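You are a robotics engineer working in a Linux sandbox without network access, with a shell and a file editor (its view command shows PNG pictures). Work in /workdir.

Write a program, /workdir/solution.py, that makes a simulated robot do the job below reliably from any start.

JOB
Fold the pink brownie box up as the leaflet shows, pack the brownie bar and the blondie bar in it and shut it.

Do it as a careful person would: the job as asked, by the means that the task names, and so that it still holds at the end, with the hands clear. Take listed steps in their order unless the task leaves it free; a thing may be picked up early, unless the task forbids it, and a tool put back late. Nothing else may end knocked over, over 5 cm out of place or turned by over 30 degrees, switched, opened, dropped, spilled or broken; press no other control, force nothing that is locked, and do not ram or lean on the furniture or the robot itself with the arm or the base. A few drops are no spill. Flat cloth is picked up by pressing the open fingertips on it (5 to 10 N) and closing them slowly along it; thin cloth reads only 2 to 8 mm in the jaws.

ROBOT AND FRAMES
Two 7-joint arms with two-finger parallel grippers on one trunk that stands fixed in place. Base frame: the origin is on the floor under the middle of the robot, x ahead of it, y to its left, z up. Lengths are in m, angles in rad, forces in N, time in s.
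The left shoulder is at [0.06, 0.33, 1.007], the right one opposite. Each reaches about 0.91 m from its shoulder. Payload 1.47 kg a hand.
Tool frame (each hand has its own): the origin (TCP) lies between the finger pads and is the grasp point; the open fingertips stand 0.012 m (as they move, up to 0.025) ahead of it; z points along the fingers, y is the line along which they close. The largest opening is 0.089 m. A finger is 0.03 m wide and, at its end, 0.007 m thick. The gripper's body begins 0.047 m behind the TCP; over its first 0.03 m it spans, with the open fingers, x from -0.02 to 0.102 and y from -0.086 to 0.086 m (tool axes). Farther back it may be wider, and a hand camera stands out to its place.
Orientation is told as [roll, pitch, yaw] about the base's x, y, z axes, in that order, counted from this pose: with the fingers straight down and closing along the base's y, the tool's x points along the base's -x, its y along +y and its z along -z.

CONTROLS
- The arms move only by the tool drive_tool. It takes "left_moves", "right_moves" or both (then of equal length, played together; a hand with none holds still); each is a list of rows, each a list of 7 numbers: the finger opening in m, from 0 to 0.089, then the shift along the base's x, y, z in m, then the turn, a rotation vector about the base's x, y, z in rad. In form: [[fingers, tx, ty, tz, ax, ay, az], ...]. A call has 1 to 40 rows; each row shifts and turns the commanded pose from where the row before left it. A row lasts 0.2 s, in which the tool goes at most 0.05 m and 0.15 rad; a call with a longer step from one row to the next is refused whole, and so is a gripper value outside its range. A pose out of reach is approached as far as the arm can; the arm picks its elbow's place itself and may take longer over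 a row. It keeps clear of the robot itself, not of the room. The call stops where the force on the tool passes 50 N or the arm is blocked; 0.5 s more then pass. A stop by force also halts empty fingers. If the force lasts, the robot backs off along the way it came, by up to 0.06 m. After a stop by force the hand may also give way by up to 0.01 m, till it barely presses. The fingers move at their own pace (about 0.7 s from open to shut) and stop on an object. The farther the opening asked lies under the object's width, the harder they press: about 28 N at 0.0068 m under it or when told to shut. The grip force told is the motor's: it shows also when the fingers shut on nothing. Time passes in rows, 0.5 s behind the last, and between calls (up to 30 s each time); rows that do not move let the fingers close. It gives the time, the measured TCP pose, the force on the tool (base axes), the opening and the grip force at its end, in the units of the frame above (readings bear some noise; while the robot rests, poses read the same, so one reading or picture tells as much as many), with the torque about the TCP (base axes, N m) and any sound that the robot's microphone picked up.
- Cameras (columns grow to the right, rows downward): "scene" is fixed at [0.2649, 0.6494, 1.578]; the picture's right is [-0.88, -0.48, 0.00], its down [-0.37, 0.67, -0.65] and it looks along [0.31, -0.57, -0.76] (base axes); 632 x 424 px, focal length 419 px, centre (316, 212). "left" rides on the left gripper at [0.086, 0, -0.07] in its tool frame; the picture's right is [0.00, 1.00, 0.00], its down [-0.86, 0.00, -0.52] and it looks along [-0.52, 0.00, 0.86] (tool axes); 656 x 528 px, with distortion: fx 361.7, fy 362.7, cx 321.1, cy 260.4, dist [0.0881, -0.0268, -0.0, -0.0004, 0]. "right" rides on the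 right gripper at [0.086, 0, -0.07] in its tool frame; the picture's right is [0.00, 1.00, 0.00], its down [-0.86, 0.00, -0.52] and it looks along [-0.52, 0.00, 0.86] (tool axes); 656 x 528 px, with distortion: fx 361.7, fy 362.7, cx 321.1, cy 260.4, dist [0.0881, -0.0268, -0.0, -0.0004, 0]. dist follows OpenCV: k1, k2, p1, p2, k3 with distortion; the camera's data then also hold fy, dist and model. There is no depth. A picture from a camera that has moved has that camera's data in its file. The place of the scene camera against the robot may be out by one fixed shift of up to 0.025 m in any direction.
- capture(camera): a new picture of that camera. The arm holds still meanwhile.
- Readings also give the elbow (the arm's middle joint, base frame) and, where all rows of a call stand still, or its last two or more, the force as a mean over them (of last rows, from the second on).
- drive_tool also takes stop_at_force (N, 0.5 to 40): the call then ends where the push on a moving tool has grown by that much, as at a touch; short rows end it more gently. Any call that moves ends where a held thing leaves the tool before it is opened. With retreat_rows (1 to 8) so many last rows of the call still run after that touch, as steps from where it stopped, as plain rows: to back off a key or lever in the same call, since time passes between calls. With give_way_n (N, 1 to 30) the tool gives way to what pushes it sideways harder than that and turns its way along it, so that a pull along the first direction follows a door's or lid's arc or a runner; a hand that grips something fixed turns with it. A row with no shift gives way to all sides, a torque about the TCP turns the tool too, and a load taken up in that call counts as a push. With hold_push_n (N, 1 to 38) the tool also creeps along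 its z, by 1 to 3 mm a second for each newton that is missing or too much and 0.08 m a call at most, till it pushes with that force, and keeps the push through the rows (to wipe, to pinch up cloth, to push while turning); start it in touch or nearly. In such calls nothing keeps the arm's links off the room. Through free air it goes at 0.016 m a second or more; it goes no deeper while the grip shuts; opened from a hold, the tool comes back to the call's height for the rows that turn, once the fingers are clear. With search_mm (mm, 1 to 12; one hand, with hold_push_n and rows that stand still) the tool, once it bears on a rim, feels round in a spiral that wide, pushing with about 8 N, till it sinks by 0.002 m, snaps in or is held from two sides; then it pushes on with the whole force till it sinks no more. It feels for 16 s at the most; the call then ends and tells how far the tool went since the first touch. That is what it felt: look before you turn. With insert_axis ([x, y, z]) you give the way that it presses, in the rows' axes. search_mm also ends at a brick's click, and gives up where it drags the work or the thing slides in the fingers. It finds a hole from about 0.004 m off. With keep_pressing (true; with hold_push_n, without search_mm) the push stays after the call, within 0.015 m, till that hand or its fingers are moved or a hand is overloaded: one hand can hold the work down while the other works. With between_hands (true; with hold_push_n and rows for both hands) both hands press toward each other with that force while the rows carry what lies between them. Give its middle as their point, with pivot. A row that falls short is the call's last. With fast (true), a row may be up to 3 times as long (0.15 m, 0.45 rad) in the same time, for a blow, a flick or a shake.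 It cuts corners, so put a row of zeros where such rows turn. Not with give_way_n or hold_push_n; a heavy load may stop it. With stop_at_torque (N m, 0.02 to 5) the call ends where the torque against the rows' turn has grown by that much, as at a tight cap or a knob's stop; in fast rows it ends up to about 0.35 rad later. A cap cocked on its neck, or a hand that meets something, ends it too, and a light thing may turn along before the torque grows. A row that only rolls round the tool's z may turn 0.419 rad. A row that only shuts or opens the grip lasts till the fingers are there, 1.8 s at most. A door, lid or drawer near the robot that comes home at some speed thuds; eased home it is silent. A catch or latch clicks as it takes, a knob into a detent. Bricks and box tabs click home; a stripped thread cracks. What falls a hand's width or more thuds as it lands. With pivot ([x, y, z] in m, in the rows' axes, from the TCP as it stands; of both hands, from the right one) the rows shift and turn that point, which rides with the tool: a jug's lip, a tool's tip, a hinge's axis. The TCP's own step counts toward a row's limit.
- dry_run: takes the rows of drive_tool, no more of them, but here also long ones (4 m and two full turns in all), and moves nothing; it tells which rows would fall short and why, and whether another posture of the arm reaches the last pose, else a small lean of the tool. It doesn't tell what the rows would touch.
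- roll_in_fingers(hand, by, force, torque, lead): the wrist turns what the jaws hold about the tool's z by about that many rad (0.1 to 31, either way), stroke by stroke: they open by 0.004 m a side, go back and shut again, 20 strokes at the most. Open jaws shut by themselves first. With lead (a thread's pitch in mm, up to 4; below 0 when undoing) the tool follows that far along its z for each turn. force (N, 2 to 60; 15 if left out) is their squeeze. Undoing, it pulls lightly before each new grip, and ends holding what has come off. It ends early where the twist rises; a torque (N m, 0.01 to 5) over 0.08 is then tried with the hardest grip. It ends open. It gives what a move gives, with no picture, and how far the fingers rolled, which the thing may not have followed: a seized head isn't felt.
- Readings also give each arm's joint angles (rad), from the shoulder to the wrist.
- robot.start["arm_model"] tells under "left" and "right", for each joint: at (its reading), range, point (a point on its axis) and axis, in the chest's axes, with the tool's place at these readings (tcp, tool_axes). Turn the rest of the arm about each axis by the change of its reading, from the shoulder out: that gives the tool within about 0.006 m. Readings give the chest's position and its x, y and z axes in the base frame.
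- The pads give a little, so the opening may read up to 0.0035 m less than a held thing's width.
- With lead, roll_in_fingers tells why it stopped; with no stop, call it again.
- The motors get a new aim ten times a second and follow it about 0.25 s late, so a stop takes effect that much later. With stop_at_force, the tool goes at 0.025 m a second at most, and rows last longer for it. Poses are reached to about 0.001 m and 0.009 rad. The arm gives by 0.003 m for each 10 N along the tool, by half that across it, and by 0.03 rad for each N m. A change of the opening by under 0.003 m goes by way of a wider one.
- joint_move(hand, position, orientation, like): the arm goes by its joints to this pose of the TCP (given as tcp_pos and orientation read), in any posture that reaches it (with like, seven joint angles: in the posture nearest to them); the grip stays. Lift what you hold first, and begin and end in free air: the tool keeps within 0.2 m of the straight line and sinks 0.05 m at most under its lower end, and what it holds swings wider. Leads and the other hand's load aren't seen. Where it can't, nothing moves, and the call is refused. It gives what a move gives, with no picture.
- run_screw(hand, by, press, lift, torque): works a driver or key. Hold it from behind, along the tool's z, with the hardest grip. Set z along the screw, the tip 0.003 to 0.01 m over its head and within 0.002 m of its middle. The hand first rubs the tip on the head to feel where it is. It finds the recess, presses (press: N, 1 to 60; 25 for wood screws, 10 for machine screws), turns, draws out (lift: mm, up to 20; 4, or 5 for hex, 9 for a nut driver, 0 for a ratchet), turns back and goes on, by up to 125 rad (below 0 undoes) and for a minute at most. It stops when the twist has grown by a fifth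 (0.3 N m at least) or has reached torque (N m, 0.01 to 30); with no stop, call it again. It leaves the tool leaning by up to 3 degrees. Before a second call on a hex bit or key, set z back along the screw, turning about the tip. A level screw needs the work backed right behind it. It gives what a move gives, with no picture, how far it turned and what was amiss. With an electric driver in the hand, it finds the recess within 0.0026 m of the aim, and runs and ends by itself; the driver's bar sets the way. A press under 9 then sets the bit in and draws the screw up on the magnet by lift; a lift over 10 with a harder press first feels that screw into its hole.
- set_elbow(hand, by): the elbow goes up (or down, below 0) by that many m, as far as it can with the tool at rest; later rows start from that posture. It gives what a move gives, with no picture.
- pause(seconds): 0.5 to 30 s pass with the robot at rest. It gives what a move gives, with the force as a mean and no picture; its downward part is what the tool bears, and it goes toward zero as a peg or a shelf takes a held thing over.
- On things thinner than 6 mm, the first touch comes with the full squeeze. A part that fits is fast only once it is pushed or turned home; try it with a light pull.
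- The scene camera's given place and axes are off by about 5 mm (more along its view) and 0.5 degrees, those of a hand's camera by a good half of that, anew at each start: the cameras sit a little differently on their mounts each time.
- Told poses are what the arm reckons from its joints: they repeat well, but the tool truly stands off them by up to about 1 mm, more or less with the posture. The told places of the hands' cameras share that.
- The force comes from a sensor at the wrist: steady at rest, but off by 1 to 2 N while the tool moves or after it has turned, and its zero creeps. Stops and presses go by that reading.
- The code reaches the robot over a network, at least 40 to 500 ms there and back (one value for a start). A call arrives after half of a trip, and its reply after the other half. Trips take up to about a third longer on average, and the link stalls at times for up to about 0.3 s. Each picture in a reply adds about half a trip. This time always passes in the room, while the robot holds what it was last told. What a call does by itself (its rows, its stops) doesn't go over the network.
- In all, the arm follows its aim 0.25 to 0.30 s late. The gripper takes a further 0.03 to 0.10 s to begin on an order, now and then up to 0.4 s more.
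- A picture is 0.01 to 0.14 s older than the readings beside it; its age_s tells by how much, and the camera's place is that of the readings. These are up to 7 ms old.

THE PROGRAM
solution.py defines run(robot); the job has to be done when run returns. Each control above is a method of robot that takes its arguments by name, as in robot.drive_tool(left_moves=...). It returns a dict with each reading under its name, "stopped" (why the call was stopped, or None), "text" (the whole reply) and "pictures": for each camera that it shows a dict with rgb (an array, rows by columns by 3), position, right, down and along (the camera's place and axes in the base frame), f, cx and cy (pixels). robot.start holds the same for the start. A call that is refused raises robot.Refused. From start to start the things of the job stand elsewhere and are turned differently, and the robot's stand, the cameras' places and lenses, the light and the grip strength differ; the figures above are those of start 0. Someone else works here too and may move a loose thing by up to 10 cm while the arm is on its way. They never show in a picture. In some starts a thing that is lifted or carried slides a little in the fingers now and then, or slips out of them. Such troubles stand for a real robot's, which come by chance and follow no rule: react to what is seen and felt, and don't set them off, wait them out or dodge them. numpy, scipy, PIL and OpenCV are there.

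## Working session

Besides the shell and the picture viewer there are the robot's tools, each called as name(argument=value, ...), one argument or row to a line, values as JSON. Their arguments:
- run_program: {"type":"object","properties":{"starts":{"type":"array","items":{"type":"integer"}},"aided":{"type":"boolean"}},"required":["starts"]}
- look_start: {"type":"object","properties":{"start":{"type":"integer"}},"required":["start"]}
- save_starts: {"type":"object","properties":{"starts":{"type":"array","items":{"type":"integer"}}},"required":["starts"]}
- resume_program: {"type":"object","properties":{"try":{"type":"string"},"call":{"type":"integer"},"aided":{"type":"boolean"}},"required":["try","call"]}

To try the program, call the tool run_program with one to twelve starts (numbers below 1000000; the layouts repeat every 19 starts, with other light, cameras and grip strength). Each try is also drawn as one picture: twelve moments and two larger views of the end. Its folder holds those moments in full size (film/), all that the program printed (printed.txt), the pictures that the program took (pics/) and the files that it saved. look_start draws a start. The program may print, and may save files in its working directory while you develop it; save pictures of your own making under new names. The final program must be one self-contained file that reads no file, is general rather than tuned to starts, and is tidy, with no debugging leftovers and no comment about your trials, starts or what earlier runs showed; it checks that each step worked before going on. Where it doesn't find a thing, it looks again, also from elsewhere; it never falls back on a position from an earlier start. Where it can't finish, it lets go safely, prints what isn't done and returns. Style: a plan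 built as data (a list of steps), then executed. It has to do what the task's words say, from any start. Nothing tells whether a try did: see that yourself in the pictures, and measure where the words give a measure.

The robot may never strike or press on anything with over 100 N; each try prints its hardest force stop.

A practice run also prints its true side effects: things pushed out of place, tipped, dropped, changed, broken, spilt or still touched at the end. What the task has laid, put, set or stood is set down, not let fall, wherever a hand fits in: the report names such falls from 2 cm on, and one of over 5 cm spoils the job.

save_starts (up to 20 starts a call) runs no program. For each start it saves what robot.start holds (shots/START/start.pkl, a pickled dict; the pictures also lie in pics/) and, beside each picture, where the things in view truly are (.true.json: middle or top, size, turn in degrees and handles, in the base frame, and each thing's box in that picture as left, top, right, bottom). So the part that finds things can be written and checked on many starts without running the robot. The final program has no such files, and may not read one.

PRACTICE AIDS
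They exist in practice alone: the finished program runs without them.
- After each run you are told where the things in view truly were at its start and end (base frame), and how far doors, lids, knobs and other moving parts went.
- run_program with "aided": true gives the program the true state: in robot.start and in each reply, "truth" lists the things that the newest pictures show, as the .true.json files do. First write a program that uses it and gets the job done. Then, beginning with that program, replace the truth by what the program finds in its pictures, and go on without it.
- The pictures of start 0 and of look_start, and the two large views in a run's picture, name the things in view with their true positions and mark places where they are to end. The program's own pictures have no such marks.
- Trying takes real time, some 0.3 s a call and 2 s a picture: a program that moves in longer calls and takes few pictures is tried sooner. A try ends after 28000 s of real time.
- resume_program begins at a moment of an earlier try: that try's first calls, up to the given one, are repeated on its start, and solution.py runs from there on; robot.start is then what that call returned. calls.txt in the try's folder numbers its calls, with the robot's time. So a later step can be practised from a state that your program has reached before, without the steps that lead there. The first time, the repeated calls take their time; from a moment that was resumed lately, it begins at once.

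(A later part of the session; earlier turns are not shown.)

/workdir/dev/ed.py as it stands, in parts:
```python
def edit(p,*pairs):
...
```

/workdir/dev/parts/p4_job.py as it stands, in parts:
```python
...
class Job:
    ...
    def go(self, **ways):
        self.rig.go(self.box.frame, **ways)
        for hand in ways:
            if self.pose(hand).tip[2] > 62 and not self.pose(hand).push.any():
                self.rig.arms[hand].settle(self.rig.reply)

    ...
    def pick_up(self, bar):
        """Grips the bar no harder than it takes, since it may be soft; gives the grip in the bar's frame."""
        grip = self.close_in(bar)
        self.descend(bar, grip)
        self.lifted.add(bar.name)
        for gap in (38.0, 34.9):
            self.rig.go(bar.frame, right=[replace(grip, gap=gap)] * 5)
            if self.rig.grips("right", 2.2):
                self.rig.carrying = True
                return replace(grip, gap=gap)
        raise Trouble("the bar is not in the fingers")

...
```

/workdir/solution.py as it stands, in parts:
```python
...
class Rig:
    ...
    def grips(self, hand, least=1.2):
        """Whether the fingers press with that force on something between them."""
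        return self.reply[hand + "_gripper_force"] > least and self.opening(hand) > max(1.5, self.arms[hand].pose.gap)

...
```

```bash
cd /workdir/dev && cat parts/p1_motion.py && cat m1.py && cat parts/dbg.py && cat mk.py && cat main.py
```

```text
import re
import numpy as np
import cv2
from collections import defaultdict
from contextlib import suppress
from dataclasses import dataclass, field, replace
from scipy.spatial.transform import Rotation

HANDS = ("left", "right")
X, Y, Z = np.eye(3)


class Trouble(Exception):
    """A step that did not work."""


def vec(*values):
    return np.array(values, float)


def turn(axis, degrees):
    return Rotation.from_rotvec(np.radians(degrees) * axis)


def cos(degrees):
    return np.cos(np.radians(degrees))


def sin(degrees):
    return np.sin(np.radians(degrees))


def lean(toward, degrees):
    """Tips an upright hand's body toward a level direction."""
    return turn(np.cross(Z, toward) / np.linalg.norm(toward), degrees)


@dataclass
class Frame:
    """A level frame: its origin in the base frame (mm) and its yaw (degrees)."""
    origin: np.ndarray
    yaw: float

    @property
    def rot(self):
        return turn(Z, self.yaw)

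    def out(self, points):
        return self.origin + self.rot.apply(points)

    def into(self, points):
        return self.rot.inv().apply(points - self.origin)


BASE = Frame(np.zeros(3), 0.0)


# ---------------------------------------------------------------- motion

@dataclass
class Pose:
    """A waypoint: the point midway between the fingertips (mm), the turn from fingers-down,
    the opening (mm), the force to exert there (N) and the longest step per row (mm)."""
    tip: np.ndarray
    rot: Rotation
    gap: float
    push: np.ndarray = field(default_factory=lambda: np.zeros(3))
    step: float = 35.0

    def moved(self, shift, **changes):
        return replace(self, tip=self.tip + shift, **{"push": np.zeros(3), "step": 35.0, **changes})

    def out_of(self, frame):
        return replace(self, tip=frame.out(self.tip), rot=frame.rot * self.rot, push=frame.rot.apply(self.push))

    def within(self, frame):
        back = frame.rot.inv()
        return replace(self, tip=frame.into(self.tip), rot=back * self.rot, push=back.apply(self.push))


def tip_length(gap):
    """How far the fingertips stand ahead of the TCP: the fingers swing on 55 mm links."""
    return np.sqrt(55.0 ** 2 - (gap / 2 - 8.95) ** 2) - 30.0


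class Arm:
    """One arm: its kinematics, its springiness and the pose that it was last told."""
    JOINT_STIFFNESS = vec(1600, 1150, 800, 900, 1500, 650, 1500)
    GIVE_ALONG, GIVE_ACROSS = 0.26, 0.19

    def __init__(self, name, start):
        model = start["arm_model"][name]
        chest, axes = vec(*start["chest position"]), np.array(start["chest axes"])
        self.name = name
        self.zero = np.array(model["at"])
        self.limits = np.array(model["range"])
        self.points = chest + np.array(model["point"]) @ axes
        self.axes = np.array(model["axis"]) @ axes
        self.axes /= np.linalg.norm(self.axes, axis=1)[:, None]
        self.tool_point = chest + np.array(model["tcp"]) @ axes
        self.tool_axes = (np.array(model["tool_axes"]) @ axes).T
        self.joints, self.unloaded = self.zero, vec(*start[name + "_wrist_force"])
        self.adopt(start, float(np.clip(start[name + "_gripper_width"] * 1e3, 0, 88.9)))

    def measured(self, reply):
        return vec(*reply[self.name + "_tcp_pos"]) * 1e3, Rotation.from_euler("xyz", reply[self.name + "_orientation"])

    def adopt(self, reply, gap):
        """Takes the measured pose, less the arm's give under its load, as the commanded one."""
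        tcp, self.rot = self.measured(reply)
        self.tcp = tcp - self.compliance() @ (reply[self.name + "_wrist_force"] - self.unloaded)
        self.pose = Pose(tcp - self.rot.apply(Z) * tip_length(gap), self.rot, gap)
        self.readings = 0

    def settle(self, reply):
        """A stop leaves the commanded pose in doubt; the mean of the readings in free air tells it."""
        tcp, rot = self.measured(reply)
        self.unloaded = vec(*reply[self.name + "_wrist_force"])
        self.readings += 1
        self.tcp = self.tcp + (tcp - self.tcp) / self.readings
        self.rot = Rotation.from_rotvec((rot * self.rot.inv()).as_rotvec() / self.readings) * self.rot

    def forward(self, joints):
        """The TCP (m), the tool's axes, the joints' points and the Jacobian."""
        rot, shift, points, axes = np.eye(3), np.zeros(3), [], []
        turns = Rotation.from_rotvec(self.axes * (joints - self.zero)[:, None]).as_matrix()
        for point, axis, own in zip(self.points, self.axes, turns):
            points.append(rot @ point + shift)
            axes.append(rot @ axis)
            shift, rot = shift + rot @ (point - own @ point), rot @ own
        tcp, points, axes = rot @ self.tool_point + shift, np.array(points), np.array(axes)
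        return tcp, rot @ self.tool_axes, points, np.vstack([np.cross(axes, tcp - points).T, axes.T])

    def links(self):
        """Points along the arm from the shoulder to the gripper's body (mm)."""
        tcp, axes, points, _ = self.forward(self.joints)
        chain = np.vstack([points, tcp - 0.1 * axes[:, 2]]) * 1e3
        return np.linspace(chain[:-1], chain[1:], 9).reshape(-1, 3)

    def compliance(self):
        """How far the tool gives under a force, in mm per N."""
        _, axes, _, jacobian = self.forward(self.joints)
        along = np.outer(axes[:, 2], axes[:, 2])
        return (1e3 * jacobian[:3] / self.JOINT_STIFFNESS @ jacobian[:3].T
                + self.GIVE_ALONG * along + self.GIVE_ACROSS * (np.eye(3) - along))

    def sample(self, waypoints):
        """Cuts the way through the waypoints into one pose per row."""
        poses, last = [], self.pose
        for goal in waypoints:
            swing = (goal.rot * last.rot.inv()).as_rotvec()
            count = max(1, int(np.ceil(max(np.linalg.norm(goal.tip - last.tip) / goal.step,
                                           np.linalg.norm(goal.push - last.push) / 10,
                                           np.linalg.norm(swing) / 0.125, abs(goal.gap - last.gap) / 24))))
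            for part in np.arange(1, count + 1) / count:
                poses.append(Pose(last.tip + part * (goal.tip - last.tip),
                                  Rotation.from_rotvec(part * swing) * last.rot,
                                  last.gap + part * (goal.gap - last.gap),
                                  last.push + part * (goal.push - last.push), goal.step + 1))
            last = goal
        return poses

    def rows(self, poses):
        """The rows for these poses; a push is made by aiming past the touch by the arm's give."""
        give, rows = self.compliance(), []
        for pose in poses:
            tcp = pose.tip + pose.rot.apply(Z) * tip_length(pose.gap) + give @ pose.push
            row = [pose.gap / 1e3, *(tcp - self.tcp) / 1e3, *(pose.rot * self.rot.inv()).as_rotvec()]
            rows.append([float(value) for value in row])
            self.tcp, self.rot, self.pose = tcp, pose.rot, pose
        return rows


class Rig:
    """Both arms, driven through waypoints."""

    def __init__(self, robot):
        self.robot = robot
        self.reply = robot.start
        self.arms = {hand: Arm(hand, robot.start) for hand in HANDS}
        self.heard = ""
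        self.carrying = False
        self.note(robot.start)

    def note(self, reply):
        self.reply = reply
        self.heard += reply["text"]
        for hand, arm in self.arms.items():
            arm.joints = vec(*reply[hand + "_joint angles"])

    def pose(self, hand, frame=BASE):
        return self.arms[hand].pose.within(frame)

    def force(self, hand, frame=BASE):
        return frame.rot.inv().apply(self.reply[hand + "_wrist_force"])

    def opening(self, hand):
        return self.reply[hand + "_gripper_width"] * 1e3

    def grips(self, hand, least=1.2):
        """Whether the fingers press with that force on something between them."""
        return self.reply[hand + "_gripper_force"] > least and self.opening(hand) > max(1.5, self.arms[hand].pose.gap)

    def tip(self, hand, frame=BASE):
        """The measured point midway between the fingertips."""
        tcp, rot = self.arms[hand].measured(self.reply)
        return frame.into(tcp - rot.apply(Z) * tip_length(self.opening(hand)))

    def go(self, frame, **ways):
        """Moves each named hand through its waypoints, given in the frame; the other keeps its pose and push."""
        ways = {hand: [pose.out_of(frame) for pose in ways.get(hand, ())] for hand in HANDS}
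        while any(ways.values()):
            tracks = {hand: arm.sample(ways[hand]) or [arm.pose] for hand, arm in self.arms.items()}
            total = max(map(len, tracks.values()))
            for track in tracks.values():
                track += [track[-1]] * (total - len(track))
            done = min(40, total)
            self.note(self.robot.drive_tool(**{hand + "_moves": self.arms[hand].rows(track[:done])
                                               for hand, track in tracks.items()}))
            stop = self.reply["stopped"] or " ".join(re.findall(r"\w+ hand out of reach", self.reply["text"]))
            if stop:
                row = re.search(r"row (\d+)", stop)
                done = min(int(row.group(1)) if row else done, total - 1)
                for hand, arm in self.arms.items():
                    arm.adopt(self.reply, tracks[hand][done].gap)
                if "left the tool" not in stop or self.carrying:
                    raise Trouble(stop)
            ways = {hand: track[done:] for hand, track in tracks.items()}

    def swing(self, hand, pose, like):
        """Goes by the joints to a pose in free air, in the posture nearest to the given one."""
        arm = self.arms[hand]
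        tcp = pose.tip + pose.rot.apply(Z) * tip_length(arm.pose.gap)
        self.note(self.robot.joint_move(hand=hand, position=(tcp / 1e3).tolist(),
                                        orientation=pose.rot.as_euler("xyz").tolist(), like=list(like)))
        arm.adopt(self.reply, arm.pose.gap)
        if self.reply["stopped"]:
            raise Trouble(self.reply["stopped"])
        arm.tcp, arm.rot, arm.pose, arm.readings = tcp, pose.rot, replace(pose, gap=arm.pose.gap), 10

    def restore_posture(self, hand):
        """Undoes the elbow's drift. The left one belongs on top; the right one a little inward, which leaves its wrist room to turn."""
        arm = self.arms[hand]
        drift = arm.joints[2] - 0.45
        if hand == "left":
            self.note(self.robot.set_elbow(hand=hand, by=0.2))
        elif abs(drift) > 0.3:
            self.swing(hand, arm.pose, (arm.joints + drift * vec(1, 0, -1, 0, 0, 0, 0)).tolist())
def run(robot):
    job=make(robot); job.see({"back wall":41,"lid":6})
    job.go(left=job.over("left", PARKED["left"].moved(80 * Y), 225))
    a,b=job.bars.values(); grip=job.pick_up(a); job.relocate(b)
    o=a.frame.into(b.frame.origin); bed=grip.moved(vec(3,o[1]-np.sign(o[1])*53,0)).out_of(a.frame).within(job.box.frame)
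    job.go(right=[job.pose('right').moved(3*Z),bed.moved(3*Z,step=8),bed]); job.rig.carrying=False
    job.go(right=[replace(bed,gap=46)]*3); job.lifted.clear()
    play(job,PLAN[15:17])


np.set_printoptions(precision=1,suppress=True,linewidth=200)
import sys,pickle
SH={'left side':'LS','right side':'RS','left front ear':'LFE','right front ear':'RFE','left back ear':'LBE','right back ear':'RBE','front wall':'FW','wall top':'WT','inner wall':'IW','back wall':'BW','lid':'LID','left lid wing':'LW','right lid wing':'RW','lid flap':'FL'}
def LOG(*a): print(*a,file=open('log.txt','a'))
def truth(rig): return {t['name']:t for t in rig.reply.get('truth',[])}
def true_frame(rig):
    T=truth(rig); b=T.get('pink brownie box')
    if b is None: return None
    M={'left side':(-76.2,0.4),'right side':(76.2,0.4),'front wall':(0,-81.5),'back wall':(0,81.5)}
    P=[(M[k],T['pink brownie box '+k]['pivot'][:2]) for k in M if 'pink brownie box '+k in T]+[((0,0),b['centre'][:2])]
    a=np.array([complex(*p[0]) for p in P]); c=np.array([complex(*p[1]) for p in P])*1e3
    y=np.degrees(np.angle(np.sum((c-c.mean())*np.conj(a-a.mean())))) if len(P)>2 else b['yaw']
    y=np.clip(y,b['yaw']-.5,b['yaw']+.5); o=c.mean()-a.mean()*np.exp(1j*np.radians(y))
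    return Frame(vec(o.real,o.imag,783.8),float(y))
_seen={}; _job=[]; _calls=[0]; _pics={}
def jobstate(j):
    fl=lambda d:{k:float(v) for k,v in d.items()}
    return dict(box=fl(j.box.state),bars={n:fl(b.state) for n,b in j.bars.items()},cams={n:(c.mount.tolist(),None if c.white is None else c.white.tolist()) for n,c in j.cameras.items()},
      place=j.place and (j.place.origin.tolist(),float(j.place.yaw)),rest={k:(v.item() if hasattr(v,'item') else v) for k,v in vars(j).items() if k not in('rig','box','bars','cameras','place')})
def logstate(rig,hands,tag):
    frame=_job[0].box.frame
    T=truth(rig); o=f"{rig.reply['t']:.0f} #{_calls[0]} {tag} "+' '.join(f"{h[0]}{rig.tip(h,frame)}g{rig.opening(h):.0f} F{rig.force(h,frame).round()}" for h in hands)
    for h in HANDS:
        if h not in hands and rig.arms[h].pose.push.any(): o+=f" {h[0]}F{rig.force(h,frame).round()}"
        if rig.reply[h+'_elbow'][2]<1.02: o+=f" ELBOW{h[0]}{rig.reply[h+'_elbow'][2]}"
    f=true_frame(rig)
    if f and T['pink brownie box']['tilt']>1: o+=f" tilt{T['pink brownie box']['tilt']}"
    if f and 'pink brownie box back wall' not in T and 'pink brownie box lid' in T:
        t=T['pink brownie box lid']; c=f.into(vec(*t['centre'])*1e3); a=np.radians(t['now'])
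        T['pink brownie box back wall']={'now':float(np.degrees(np.arctan2(c[2]-1.4,c[1]-81.5)-np.arctan2(76.5*np.sin(a),48+76.5*np.cos(a))))}
    for k,v in SH.items():
        t=T.get('pink brownie box '+k)
        if t and abs(t['now']-_seen.get(v,0))>1.5: _seen[v]=t['now']; o+=f" {v}={t['now']:.0f}"
    LOG(re.sub(r'\.(?=[ \]])|(?<=[ \[]) +| +(?=\])','',o),*[l[:150] for l in rig.reply['text'].split('\n') if not l.startswith(('t:','stops so','left_','right_','left joints','right joints','chest','truth'))])
    open('joints.txt','a').write(repr({**{k:v for k,v in rig.reply.items() if k not in('text','pictures','arm_model')},'tag':tag,'call':_calls[0],'job':jobstate(_job[0]),'cmd':{h:(a.tcp.tolist(),a.rot.as_rotvec().tolist(),a.pose.tip.tolist(),float(a.pose.gap),a.pose.push.tolist()) for h,a in rig.arms.items()}})+'\n')
_go=Rig.go
def _logged(self,frame,**ways):
    f=sys._getframe(1)
    if f.f_code.co_name=='go': f=f.f_back
    try: _go(self,frame,**ways)
    finally: logstate(self,[h for h in HANDS if h in ways],f.f_code.co_name)
Rig.go=_logged
_views=Job.views
def _saved(self,*names):
    _pics.clear(); v=_views(self,*names); f=true_frame(self.rig)
    open('looks.txt','a').write(repr(dict(call=_calls[0],tag=sys._getframe(1).f_code.co_name,pics=dict(_pics),q={h:a.joints.tolist() for h,a in self.rig.arms.items()},job=jobstate(self),expected=[{k:float(v) for k,v in g.items()} for g in sys._getframe(1).f_locals.get('guesses',())],
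       true=f and [*f.origin.tolist(),f.yaw],angles=dict(_seen),bars={k:t for k,t in truth(self.rig).items() if k.endswith(' bar')}))+'\n'); return v
Job.views=_saved
def poserr():
    j=_job[0]; f=true_frame(j.rig); g=j.box.frame
    return f"at{g.origin}{g.yaw:.1f}"+(f" ERR{f.into(g.origin)}{g.yaw-f.yaw:.1f}" if f else '')
_track=track
_fit=fit; _fits=[]
def fit(*a,**k):
    r=_fit(*a,**k); _fits.append((int(r[0].sum()),int(r[1].sum()))); return r
def track(box,views,*g):
    _fits.clear(); r=_track(box,views,*g); LOG('  SEE',poserr(),{k:round(box.state[k]) for k in (g[0] if g else ())},'' if r else 'NOFIT',_fits[1::2]); return r
_find_bar=find_bar
def find_bar(bar,*a):
    r=_find_bar(bar,*a); t=truth(_job[0].rig).get(bar.name+' bar')
    LOG('  BAR',bar.name,r,bar.frame.origin,round(bar.frame.yaw),t and f"ERR{bar.frame.origin-vec(*t['centre'])*1e3}{(bar.frame.yaw-t['yaw']+90)%180-90:.0f} tilt{t['tilt']}"); return r
class Counted:
    def __init__(s,r): s._r=r; s.start=dict(r.start); s.Refused=r.Refused
    def __getattr__(s,k):
        def f(**kw):
            _calls[0]+=1
            if k=='capture': _pics[kw['camera']]=_calls[0]
            return getattr(s._r,k)(**kw)
        return f
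def make(robot):
    robot=Counted(robot)
    if RESUME: robot.start.setdefault('arm_model',RESUME['arm_model']); _calls[0]=RESUME['call']
    job=Job(robot); _job.append(job)
    if RESUME:
        for h,a in job.rig.arms.items():
            c=RESUME['cmd'][h]; a.tcp=vec(*c[0]); a.rot=Rotation.from_rotvec(c[1]); a.pose=Pose(vec(*c[2]),a.rot,c[3],vec(*c[4]))
        s=RESUME['job']; job.box.state=s['box']; vars(job).update(s['rest']); job.place=s['place'] and Frame(vec(*s['place'][0]),s['place'][1])
        for n in job.bars: job.bars[n].state=s['bars'][n]
        job.cameras.update({n:Camera(vec(*m),np.float32(w)) for n,(m,w) in s['cams'].items()})
    return job
_carry=carry_out
def carry_out(job,step):
    LOG('STEP',PLAN.index(step),step.title); r=_carry(job,step)
    if r and step is PLAN[0]: LOG('  SURVEY',poserr(),'edge',round(job.table_edge),'leaflet',round(min(job.leaflet,9999)),*[c.mount for c in job.cameras.values()])
    return r
_print=print
def LOG(*a): _print(*a,file=open('log.txt','a'))
def print(*a): _print(*a); LOG('TROUBLE' if ':' in a[0] else 'DONE',a[0].split(':')[-1] or 'GAVE UP')
def play(job,steps):
    for step in steps:
        if not carry_out(job,step): job.let_go(); job.rise(110); print('Not done:',step.title); return
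    print('done')
# usage: mk.py main.py [try call]  -> solution.py (debug build; with resume state)
import sys,glob,pickle,re
s=''.join(open(f).read() for f in sorted(glob.glob('/workdir/dev/parts/p[0-8]*.py')))+open('/workdir/dev/parts/dbg.py').read()
R=None
class Frame:
    def __init__(s,origin,yaw): s.o,s.y=origin,yaw
    def __repr__(s): return f"Frame(vec(*{s.o}),{float(s.y)})"
import numpy as np
array=list; inf=1e9
if len(sys.argv)>2:
    d=glob.glob(f'/workdir/runs/{sys.argv[2]}*')[0]
    R=[x for x in map(eval,open(d+'/joints.txt')) if x['call']==int(sys.argv[3])][-1]
    R={k:R[k] for k in('cmd','job','call')}
    R['arm_model']=pickle.load(open('/workdir/shots/%d/start.pkl'%(int(d.split('start')[-1])%19),'rb'))['arm_model']
open('/workdir/solution.py','w').write(s+f'RESUME={R!r}\n'+open(sys.argv[1]).read())
def run(robot):
    play(make(robot),PLAN)
```

```bash
cd /workdir/dev && cat g.py; python3 g.py 052 054 055 2>&1 | tail -80; sed -n 312,358p parts/p4_job.py
```

```text
from jl import *
import glob,sys
for d in sorted(sum([glob.glob(f'/workdir/runs/{a}*') for a in sys.argv[1:]],[])):
    J=load(d.split('/')[-1]); o=d[-11:]
    J=list(J.values()) if isinstance(J,dict) else J
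    for a,x in zip(J,J[1:]):
        if a['tag']=='pick_up' and a['cmd']['right'][3]<45: o+=' | told %.0f: %.1f %.0fN > %.1f %.0fN'%(a['cmd']['right'][3],a['right_gripper_width']*1e3,a['right_gripper_force'],x['right_gripper_width']*1e3,x['right_gripper_force'])
    print(o)
052_start19 | told 35: 37.6 6N > 37.6 7N | told 38: 43.2 16N > 43.2 16N
052_start24 | told 35: 37.2 7N > 37.2 7N | told 35: 37.2 7N > 37.2 6N | told 38: 43.2 16N > 43.2 16N
052_start26 | told 35: 37.2 6N > 37.2 6N | told 38: 43.2 16N > 43.2 15N
052_start28
052_start30
052_start31 | told 35: 36.7 6N > 37.2 6N | told 35: 37.2 6N > 37.2 6N | told 38: 43.2 14N > 43.2 15N
052_start32 | told 35: 38.0 7N > 38.0 7N | told 38: 43.3 14N > 43.3 13N
052_start33 | told 35: 36.9 6N > 36.9 7N | told 38: 43.2 16N > 43.2 17N
052_start35 | told 35: 37.2 6N > 37.2 5N | told 38: 43.3 14N > 38.0 0N | told 38: 43.3 13N > 43.3 13N
052_start36 | told 35: 37.2 7N > 37.2 6N | told 38: 42.8 14N > 42.8 15N
054_start28 | told 35: 36.4 6N > 36.4 6N | told 35: 35.9 3N > 35.9 3N
054_start30 | told 35: 37.4 6N > 37.4 6N | told 38: 43.0 16N > 43.0 16N
054_start39 | told 35: 36.9 7N > 36.9 7N | told 38: 43.1 14N > 43.1 14N
054_start40 | told 35: 37.2 6N > 37.2 6N | told 38: 43.2 15N > 43.2 14N
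054_start41 | told 35: 37.1 7N > 37.1 7N | told 38: 43.2 13N > 43.2 13N
054_start42 | told 35: 37.2 6N > 37.2 6N | told 38: 43.3 14N > 43.3 14N
054_start44 | told 35: 37.6 6N > 37.6 6N | told 38: 43.5 11N > 43.5 12N
054_start46 | told 35: 37.2 7N > 37.2 6N | told 38: 43.2 16N > 43.2 16N
054_start47 | told 35: 36.7 6N > 36.7 6N | told 38: 43.2 16N > 43.2 16N
054_start48 | told 35: 37.2 6N > 37.2 6N | told 38: 43.3 16N > 43.3 16N
055_start46 | told 38: 39.1 4N > 39.1 3N | told 38: 38.9 2N > 35.5 4N | told 35: 35.5 4N > 35.5 4N | told 38: 43.2 16N > 43.2 16N
        self.look({"near side": 91, "far side": 91})

    def roll_inner_wall(self):
        """Stands the front wall up and rolls the inner wall over the ears. Halfway the left hand leaves them
        for the floor, since the sides, pressed in, would keep the wall's top from taking its full crease."""
        wall, bend = self.box.state["front wall"], np.clip(self.box.state["wall top"] + self.box.state["inner wall"], 0, 70)
        if self.rolled:
            self.hold("left", TRAY_SPOT, 20)
            front = Panel(-81.5 * Y, Y, 49, UPRIGHT, 88.0, 44.0)
            way = front.stroke([(max(14, wall - 15), 14, 9, 20, 0, 0), (max(20, wall), 2, 9, 20, 0, 0), (90, 0, 9, 30, 0, 0)])
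            way += [replace(front, gap=56.0, lead=28.0).pad(90, 0, 9, 30, 0, 0)]
        else:
            self.press_ears()
            way = [rolling_pose(wall - 14, max(0, bend - 25), 18)] + [rolling_pose(now, bend) for now in np.linspace(wall, 90, 6)]
            way += [rolling_pose(90, now) for now in np.linspace(bend, 90, 10)]
        self.go(right=self.hop("right", way[0], 110) + way[1:])
        if not self.rolled:
            self.go(left=self.over("left", TRAY_SPOT, 64) + pressing(TRAY_SPOT, 12))
        for bends in ((110, 120, 130), (140,) + (150,) * 20):
            self.go(right=[rolling_pose(90, now) for now in bends])
        self.rolled = True

    def seat_tabs(self):
        """Pinches the double wall shut, then rocks it while pressing down, which draws the tabs into their slots."""
        for station in ((-49, 12, 4), (-52, 6, 8), (-56, 6, 8), (-60, 8, 8, 0), (-66, 9, 8, 0), (-72, 10, 6, 0), (-74, 10, 0, 0), (-74, 7, 0, 0)):
            self.go(right=[pinching_pose(*station)])
        closed = self.rig.opening("right") < 14
        for station in ((7, 0, 0, 10), (6, 6, 0, 12), (5, 10, 0, 12)) if closed else ():
            self.go(right=[pinching_pose(-74, *station)])
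        self.go(right=[Pose(vec(0, -78, 9), UPRIGHT, 24), Pose(vec(0, -86, 12), UPRIGHT, 60)])
        self.go(right=[Pose(vec(0, -86, 75), UPRIGHT, 60)])
        self.box.state.update({"front wall": 90.0, "wall top": 90.0, "inner wall": 90.0})
        self.look(*[] if self.clicks() else [{"front wall": 90}, {"front wall": 52, "wall top": 50, "inner wall": 66}])
        if self.box.state["front wall"] < 78:
            raise Trouble("the tabs did not find their slots")

    def fold_wing(self, side):
        """Bends a wing only to upright: it has to stay springy, since its friction is what keeps the lid shut."""
        panel = Panel(vec(71.8 * side, 235, 0), -side * X, 37.9, ACROSS)
        self.make_way(panel)
        self.hold("right", resting_pose(35, 190, lean(-Y, 30)) if side < 0 else resting_pose(-10, 185, turn(Z, -25) * lean(-Y, 30)), 28, 75)
        self.pry(SIDES[side] + " wing", panel)
        self.crease(panel, 92, 0, 37)

    def make_way(self, panel):
        """Draws the right hand back over the tray and takes the left one to a panel of the lid."""
        self.go(right=self.over("right", Pose(vec(0, np.clip(self.pose("right").tip[1], 0, 90), 80), lean(-Y, 20), 0), 75))
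```

```bash
cd /workdir/dev && python3 - <<'E'
from ed import edit
edit('p4_job.py',('''        for gap in (38.0, 34.9):
            self.rig.go(bar.frame, right=[replace(grip, gap=gap)] * 5)
            if self.rig.grips("right", 2.2):
                self.rig.carrying = True
                return replace(grip, gap=gap)
        raise''','''        for gap, force in ((37.6, 2.2), (36.6, 1.2)):
            self.rig.go(bar.frame, right=[replace(grip, gap=gap + more) for more in (10.5, 7, 3.5, 0, 0, 0)])
            if self.rig.grips("right", force):
                self.rig.carrying = True
                return replace(grip, gap=gap)
        self.rig.go(bar.frame, right=[grip] * 2)
        raise'''))
E
python3 mk.py m1.py 054_start46 200 && python3 -c "import ast;ast.parse(open('/workdir/solution.py').read())"; cat parts/p2_vision.py
```

```text
# ---------------------------------------------------------------- the things

CARD = 2.8
HALF = CARD / 2
BAR_LENGTH, BAR_WIDTH, BAR_HEIGHT = 100.0, 46.0, 20.0
SLAB = vec(130, 190, 6)
SIDES = {-1: "near", 1: "far"}
ENDS = {-1: "front", 1: "back"}


@dataclass
class Part:
    """A panel of the flat blank. The box's frame is at the middle of its floor, with y toward the lid."""
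    parent: str
    hinge: np.ndarray
    outward: np.ndarray
    outline: list


def blank_parts():
    def mirrored(points):
        return [(-x, y) for x, y in reversed(points)]

    def whole(*half):
        return list(half) + mirrored(half)
    parts = {
        "floor": Part("", 0 * Y, Y, whole((76.3, -81.5), (76.3, 81.5))),
        "front wall": Part("floor", -81.5 * Y, -Y, whole((76.7, -129.4), (76.7, -81.5))),
        "wall top": Part("front wall", -129.4 * Y, -Y, whole((73.7, -136.2), (73.7, -129.4))),
        "inner wall": Part("wall top", -136.2 * Y, -Y, whole((24, -181.8), (27, -184.8), (56.8, -184.8), (59.8, -181.8),
                                                             (70.7, -181.8), (73.7, -136.2))),
        "back wall": Part("floor", 81.5 * Y, Y, whole((75, 81.5), (75, 129.6))),
        "lid": Part("back wall", 129.6 * Y, Y, whole((72, 129.6), (72, 282.8))),
        "flap": Part("lid", 282.3 * Y, Y, whole((67.4, 282.8), (55.2, 322.9))),
    }
    for side, name in SIDES.items():
        placed = list if side > 0 else mirrored
        parts[name + " side"] = Part("floor", 76.3 * side * X, side * X,
                                     placed([(76.3, -78), (124.3, -78), (124.3, 78), (76.3, 78)]))
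        parts[name + " front ear"] = Part(name + " side", -78 * Y, -Y,
                                          placed([(79.5, -137.5), (112.4, -137.5), (122.4, -117.5), (122.4, -78), (79.5, -78)]))
        parts[name + " back ear"] = Part(name + " side", 78 * Y, Y,
                                         placed([(79.5, 78), (122.4, 78), (122.4, 114.2), (112.4, 134.2), (79.5, 134.2)]))
        parts[name + " wing"] = Part("lid", 71.8 * side * X, side * X,
                                     placed([(72, 132.3), (92, 147.3), (104.3, 165), (112, 180.3), (112, 260.8), (72, 276.8)]))
    return parts


class Thing:
    """Flat faces of one colour. The state holds the place (mm), the turn and the hinge angles (degrees)."""

    def __init__(self, name, parts, faces):
        self.name, self.parts = name, parts
        self.state = dict.fromkeys(["x", "y", "z", "yaw", "pitch", "roll", *parts], 0.0)
        self.faces, points, owners = [], [], []
        for part, corners in faces:
            first = len(points)
            for start, end in zip(corners, np.roll(corners, -1, axis=0)):
                points += list(np.linspace(start, end, int(np.linalg.norm(end - start) / 6) + 1, endpoint=False))
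            self.faces.append(np.arange(first, len(points)))
            owners += [list(parts).index(part)] * (len(points) - first)
        self.flat, self.owners = np.array(points), np.array(owners)
        self.following = np.concatenate([np.roll(face, -1) for face in self.faces])

    @property
    def frame(self):
        return Frame(vec(*(self.state[axis] for axis in "xyz")), self.state["yaw"])

    def points(self, **changes):
        """The points round all faces, in the base frame."""
        state = {**self.state, **changes}
        attitude = Rotation.from_euler("xyz", [state["roll"], state["pitch"], state["yaw"]], degrees=True)
        placed = {"": (attitude.as_matrix(), vec(*(state[axis] for axis in "xyz")))}
        for name, part in self.parts.items():
            (rot, shift), hinge = placed[part.parent], part.hinge + HALF * Z
            own = cv2.Rodrigues(np.radians(state[name]) * vec(part.outward[1], -part.outward[0], 0))[0]
            placed[name] = rot @ own, shift + rot @ (hinge - own @ hinge)
        rots, shifts = (np.array(column)[self.owners] for column in zip(*(placed[name] for name in self.parts)))
        return np.einsum("nij,nj->ni", rots, self.flat) + shifts


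def layer(outline, height):
    return np.array([(x, y, height) for x, y in outline], float)


def make_box():
    parts = blank_parts()
    return Thing("box", parts, [(name, face) for name, part in parts.items()
                                for face in (layer(part.outline, CARD), layer(part.outline, 0)[::-1])])


def make_bar(name):
    outline = np.array([(1, -1), (1, 1), (-1, 1), (-1, -1)]) * vec(BAR_LENGTH, BAR_WIDTH) / 2
    top, foot = layer(outline, BAR_HEIGHT / 2), layer(outline, -BAR_HEIGHT / 2)
    faces = [top, foot[::-1]] + [np.array([foot[k - 1], foot[k], top[k], top[k - 1]]) for k in range(4)]
    return Thing(name, {"body": Part("", 0 * Y, Y, list(outline))}, [("body", face) for face in faces])


# ---------------------------------------------------------------- seeing

def ramp(values, low, high):
    return np.clip((values - low) / (high - low), 0, 1)


def sample(image, pixels):
    pixels = np.clip(pixels, -99, 9999).astype(np.float32)
    return cv2.remap(image, pixels[..., 0], pixels[..., 1], cv2.INTER_LINEAR)


def fill(shape, polygons):
    mask = np.zeros(shape, np.float32)
    for polygon in polygons:
        if len(polygon) > 2:
            cv2.fillPoly(mask, [np.round(np.clip(polygon, -2e4, 2e4) * 8).astype(np.int32)], 1.0, shift=3)
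    return mask


@dataclass
class Camera:
    """What is learnt of a camera: how it sits on its mount (mm, degrees) and its colour cast."""
    mount: np.ndarray = field(default_factory=lambda: np.zeros(6))
    white: np.ndarray = None


class View:
    """One picture, with the places of the arms' links that may hide things in it."""
    NEAREST = 15.0
    LINK_RADIUS = 90.0

    def __init__(self, camera, picture, links):
        self.camera, self.links = camera, links
        self.position = vec(*picture["position"]) * 1e3
        self.axes = np.array([picture["right"], picture["down"], picture["along"]], float)
        self.focal = vec(picture["f"], picture.get("fy", picture["f"]))
        self.centre = vec(picture["cx"], picture["cy"])
        self.distortion = vec(*picture.get("dist", (0, 0)))
        rgb = cv2.GaussianBlur(np.asarray(picture["rgb"], np.float32), (0, 0), 0.8)
        if camera.white is None:
            grey = rgb[np.ptp(rgb, axis=2) < 0.25 * rgb.max(axis=2)]
            camera.white = np.median(grey[grey[:, 1] >= np.percentile(grey[:, 1], 60)], axis=0)
        rgb /= camera.white
        self.red, green, blue = cv2.split(rgb / np.float32(np.percentile(rgb[::4, ::4, 0], 85)))
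        self.shape, self.colours = self.red.shape, (self.red, green, blue)
        self.cache = {}

    def project(self, points):
        """The pixels of the points, and the mm that a pixel spans at each."""
        local = (points - self.position) @ self.axes.T - self.camera.mount[:3]
        local = local @ cv2.Rodrigues(np.radians(self.camera.mount[3:]))[0]
        flat = local[..., :2] / np.maximum(local[..., 2:], 1.0)
        square = np.minimum(np.sum(flat ** 2, axis=-1, keepdims=True), 1.7)
        stretch = 1 + square * (self.distortion[0] + square * self.distortion[1])
        return self.centre + self.focal * flat * stretch, local[..., 2] / self.focal[0]

    def maps(self, name):
        """For the thing of that name: a picture in which its edges stand out, and the evidence,
        which is 1 on its colour, -1 where something else is plainly seen and 0 where it may be hidden."""
        if name not in self.cache:
            red, green, blue = self.colours
            total = red + green + blue + 0.02
            magenta, warmth = (red + blue - 2 * green) / total, (red - blue) / total
            plain = ramp(red, 0.35, 0.5)
            if name == "box":
                contrast, like = 2 * red + blue - 3 * green, ramp(magenta, 0.05, 0.1) * ramp(red, 0.28, 0.38)
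            elif name == "blondie":
                contrast, like = green - blue, ramp(warmth, 0.14, 0.22) * ramp(magenta, 0.07, 0.03) * ramp(red, 0.3, 0.5)
            else:
                contrast = -red - 4 * magenta
                like = (ramp((red - green) / total, 0.04, 0.065) * ramp(magenta, 0.11, 0.08)
                        * ramp((green - blue) / total, 0.11, 0.08) * ramp(red, 0.85, 0.7))
            if name != "box":
                like = cv2.morphologyEx(cv2.medianBlur(like, 3), cv2.MORPH_CLOSE, np.ones((7, 7)))
                plain = np.maximum(plain, ramp(magenta, 0.11, 0.13))
            for pixel, scale in zip(*self.project(self.links)):
                if scale * self.focal[0] > self.LINK_RADIUS:
                    cv2.circle(plain, tuple(int(value) for value in pixel), int(self.LINK_RADIUS / scale), 0.0, -1)
            self.cache[name] = contrast, like - (1 - like) * plain
        return self.cache[name]

    def silhouette(self, thing, points):
        """The mask of the thing's faces that look toward the camera, and those faces."""
        pixels, scale = self.project(points)
        turning = np.sum(np.cross(points - self.position, points[thing.following] - self.position)
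                         * (points[np.concatenate([face * 0 + face[0] for face in thing.faces])] - self.position), axis=1)
        faces = [face[scale[face] * self.focal[0] > self.NEAREST] for face in thing.faces if turning[face].sum() < 0]
        return fill(self.shape, [pixels[face] for face in faces]), faces

    def agreement(self, thing, **changes):
        """The evidence that the thing covers in this state, in square mm."""
        scale = (self.position[2] - thing.state["z"]) / max(-self.axes[2, 2], 0.5) / self.focal[0]
        return np.sum(self.silhouette(thing, thing.points(**changes))[0] * self.maps(thing.name)[1]) * scale ** 2

    def edges(self, thing, reach):
        """Seeks the thing's outline within reach (mm). Gives a function for how far the outline is off
        the edges found (mm), their weights, and the number of places where an edge should have been seen."""
        points, (contrast, evidence) = thing.points(), self.maps(thing.name)
        mask, faces = self.silhouette(thing, points)
        pixels, scale = self.project(points)
        chosen = np.concatenate(faces + [[0]])
        along = pixels[thing.following[chosen]] - pixels[chosen]
        middle, scale = pixels[chosen] + along / 2, np.maximum(scale[chosen], 0.05)
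        normal = along[:, ::-1] * (-1, 1) / (np.linalg.norm(along, axis=1, keepdims=True) + 1e-9)

        def across(image, offsets):
            return sample(image, middle[:, None] + offsets[..., None] * normal[:, None])
        beside = np.maximum(2.5, 2.5 / scale)[:, None] * vec(-1, 1, 2)
        outline = np.all(np.abs(across(mask + 1, beside) - (2, 1, 1)) < 0.2, axis=1)
        offsets = np.maximum(0.6, reach / scale / 20)[:, None] * np.arange(-25, 26)
        like, level = np.maximum(across(evidence, offsets), 0), across(contrast, offsets)
        fall = np.maximum(level[:, 4:-6] - level[:, 6:-4], 0)
        offsets, step = offsets[:, 5:-5], like[:, :-10] - like[:, 10:]
        merit = fall * (step > 0.5) * np.maximum(0, 1 - (offsets / (1 + 1.2 * reach / scale[:, None])) ** 2)
        peak = fall ** 2 * (np.abs(np.arange(41) - merit.argmax(axis=1)[:, None]) <= 3) + 1e-12
        found = middle + normal * (np.sum(peak * offsets, axis=1) / peak.sum(axis=1))[:, None]
        hit = outline & (merit.max(axis=1) > 0)
        due = hit | outline & np.all(np.abs(across(evidence, beside * 1.5)) > 0.6, axis=1)

        def misses(now):
            places = self.project((now[chosen[hit]] + now[thing.following[chosen[hit]]]) / 2)[0]
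            return np.sum((places - found[hit]) * normal[hit], axis=1) * scale[hit]
        misses.debug = chosen[hit], found[hit], middle[due & ~hit]
        return misses, 1 / (4 + 2 * scale[hit] ** 2), due.sum()


def fit(thing, views, spreads, reaches, camera=None):
    """Lays the thing's outline on the edges in the views, by changing the parts of its state named in spreads
    and the mount of the camera, if one is given. Gives for each view the number of places where outline and
    edge meet and the number where they should."""
    free = [(thing.state, key, spread) for key, spread in spreads.items()]
    free += [(camera.mount, k, 5 if k < 3 else 0.7) for k in range(6) if camera]
    gone = np.zeros(len(free))
    for reach in reaches:
        finders, weights, due = zip(*(view.edges(thing, reach) for view in views))

        def misses():
            points = thing.points()
            return np.concatenate([finder(points) for finder in finders])
        base, slopes, step = misses(), [], np.zeros(len(free))
        for values, key, spread in free:
            values[key] += 0.01 * spread
            slopes.append((misses() - base) / 0.01)
            values[key] -= 0.01 * spread
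        slopes = np.array(slopes)
        for width in reach * vec(2, 1, 0.7, 0.5, 0.5, 0.5):
            weighted = slopes * np.concatenate(weights) / (1 + ((base + step @ slopes) / width) ** 2) ** 2
            step = -np.linalg.solve(weighted @ slopes.T + np.eye(len(free)), weighted @ base + gone)
        gone += step
        for (values, key, spread), change in zip(free, step):
            values[key] += change * spread
    return np.array([np.sum(np.abs(finder(thing.points())) < 2.5) for finder in finders]), np.array(due)


def ground(centre, span, cell):
    """A level grid round the centre; its columns run along x and its rows along y."""
    steps = np.arange(-(span // cell), span // cell + 1) * cell
    return centre + steps[None, :, None] * X + steps[:, None, None] * Y


def search(thing, views, span, turns, cell=4.0):
    """Tries every place within the span and every one of the turns. Gives the best score,
    which is about 1 for each view with the whole thing in it, and that state."""
    origin, best = thing.frame.origin, (-np.inf, None)
    size = int((np.linalg.norm(thing.points() - origin, axis=1).max() + 30) // cell)
    places = ground(origin, span, cell)
    plane = ground(origin, span + size * cell, cell)
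    floors = [sample(view.maps(thing.name)[1], view.project(plane)[0]) for view in views]
    for by in turns:
        points = thing.points(yaw=thing.state["yaw"] + by)
        score = -0.02 * np.tanh(np.linalg.norm(places - origin, axis=2) / 10 + abs(by) / 3)
        for view, floor in zip(views, floors):
            rays = points - view.position
            cast = view.position + rays * (origin[2] - view.position[2]) / np.minimum(rays[:, 2:], -5)
            inside = fill((2 * size + 1,) * 2, [(cast[face] - origin)[:, :2] / cell + size for face in thing.faces])
            ring = cv2.dilate(inside, np.ones((7, 7))) - inside
            template = 0.6 * inside / (inside.sum() + 1) - 0.4 * ring / (ring.sum() + 1)
            score += cv2.matchTemplate(floor, template.astype(np.float32), cv2.TM_CCORR)
        if score.max() > best[0]:
            x, y, z = places.reshape(-1, 3)[score.argmax()]
            best = score.max(), {"x": x, "y": y, "z": z, "yaw": thing.state["yaw"] + by}
    return best


def find_blank(box, views):
    """Places the flat blank by the view in which its outline fits best, and tells whether it does fit.
    The size at which it appears tells the table's height."""
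    before, trials = box.state, [(0, box.state)]
    for view in views:
        count, _, stats, middles = cv2.connectedComponentsWithStats((view.maps(box.name)[1] > 0.5).astype(np.uint8))
        for height in range(600, 960, 30) if count > 1 else ():
            ray = np.append((middles[1 + stats[1:, cv2.CC_STAT_AREA].argmax()] - view.centre) / view.focal, 1) @ view.axes
            x, y, z = view.position + ray * (height - view.position[2]) / min(ray[2], -0.1)
            box.state = {**before, "x": x, "y": y, "z": z}
            box.state.update(search(box, [view], 200, range(-180, 180, 8), 8.0)[1])
            met, due = map(sum, fit(box, [view], {"x": 50, "y": 50, "z": 50, "yaw": 10}, (25, 15, 8, 4)))
            if met > max(70, 0.75 * due):
                trials.append((4 * met - 3 * due, box.state))
    box.state = max(trials, key=lambda trial: trial[0])[1]
    return len(trials) > 1


def calibrate(box, views, spreads):
    """Learns how a camera sits from its views of the flat blank; with spreads, the blank's place as well."""
    met, due = fit(box, views, spreads, (25, 15, 8, 5, 3, 3), views[0].camera)
    if np.any(met < 0.7 * due):
        raise Trouble("the pictures of the blank do not agree")


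def measure(box, views, part):
    """The angle of the part that agrees best with the views; where they can't tell, the one it is thought to have."""
    return max(range(0, 121, 6), key=lambda angle: sum(view.agreement(box, **{part: angle}) for view in views)
               - 10 * min(abs(angle - box.state[part]), 40))


def track(box, views, *guesses):
    """Updates the box's place and measures the parts named in the guesses at their angles, the likeliest first.
    Tells whether the outline then fits the views."""
    before, trials = box.state, []
    for rank, guess in enumerate(guesses or ({},)):
        box.state = {**before, **guess}
        for place in ({}, search(box, views, 140, range(-24, 25, 4))[1]):
            box.state = {**before, **guess, **place}
            fit(box, views, {"x": 4, "y": 4, "yaw": 2}, (8,))
            for part in guess:
                box.state[part] = measure(box, views, part)
            spreads = {part: 6 if part in guess else 3 if box.state[part] > 10 else 0.5 for part in list(box.parts)[1:]}
            met, due = map(sum, fit(box, views, {"x": 3, "y": 3, "yaw": 1.5, **spreads}, (8, 5, 3, 3)))
            trials.append((2 * met - due - 8 * (rank > 0), met > max(45, 0.65 * due), box.state))
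    _, fits, state = max(trials, key=lambda trial: trial[0])
    box.state = state if fits else before
    return fits


def find_bar(bar, views, span):
    """Seeks a bar within the span of where it was thought to be; tells whether it was found."""
    before = dict(bar.state)
    score, state = search(bar, views, span, range(-90, 90, 15))
    bar.state.update(state)
    met, due = map(sum, fit(bar, views, {"x": 10, "y": 10, "yaw": 10}, (8, 5, 3)))
    if score > 0.45 and met > max(22, 0.4 * due):
        return True
    bar.state = before
    return False


def find_table_edge(box, views):
    """The x at which the dark floor gives way to the table."""
    plane = ground(box.frame.origin, 320, 2.0)[40:-40:4, :150]
    seen = np.max([sample(view.red, view.project(plane)[0]) for view in views], axis=0)
    rise = np.mean((seen[:, 4:] - seen[:, :-4]) * (seen[:, :-4] > 0.05) * (np.roll(seen, 3, axis=1)[:, :-4] > 0), axis=0)
    return plane[0, rise.argmax() + 2 if rise.max() > 0.08 else 0, 0]


def find_leaflet(box, views):
    """The least x of the leaflet's pink drawings, as seen against the table."""
    plane, least = ground(box.frame.origin + 280 * X, 280, 2.0), np.inf
    for view in views:
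        blank = cv2.dilate(view.silhouette(box, box.points())[0], np.ones((15, 15)))
        marks = cv2.erode(view.maps(box.name)[1] * (1 - blank) * (view.red > 0.5), np.ones((4, 4)))
        least = np.min(plane[sample(marks, view.project(plane)[0]) > 0.9, 0], initial=least)
    return least
```

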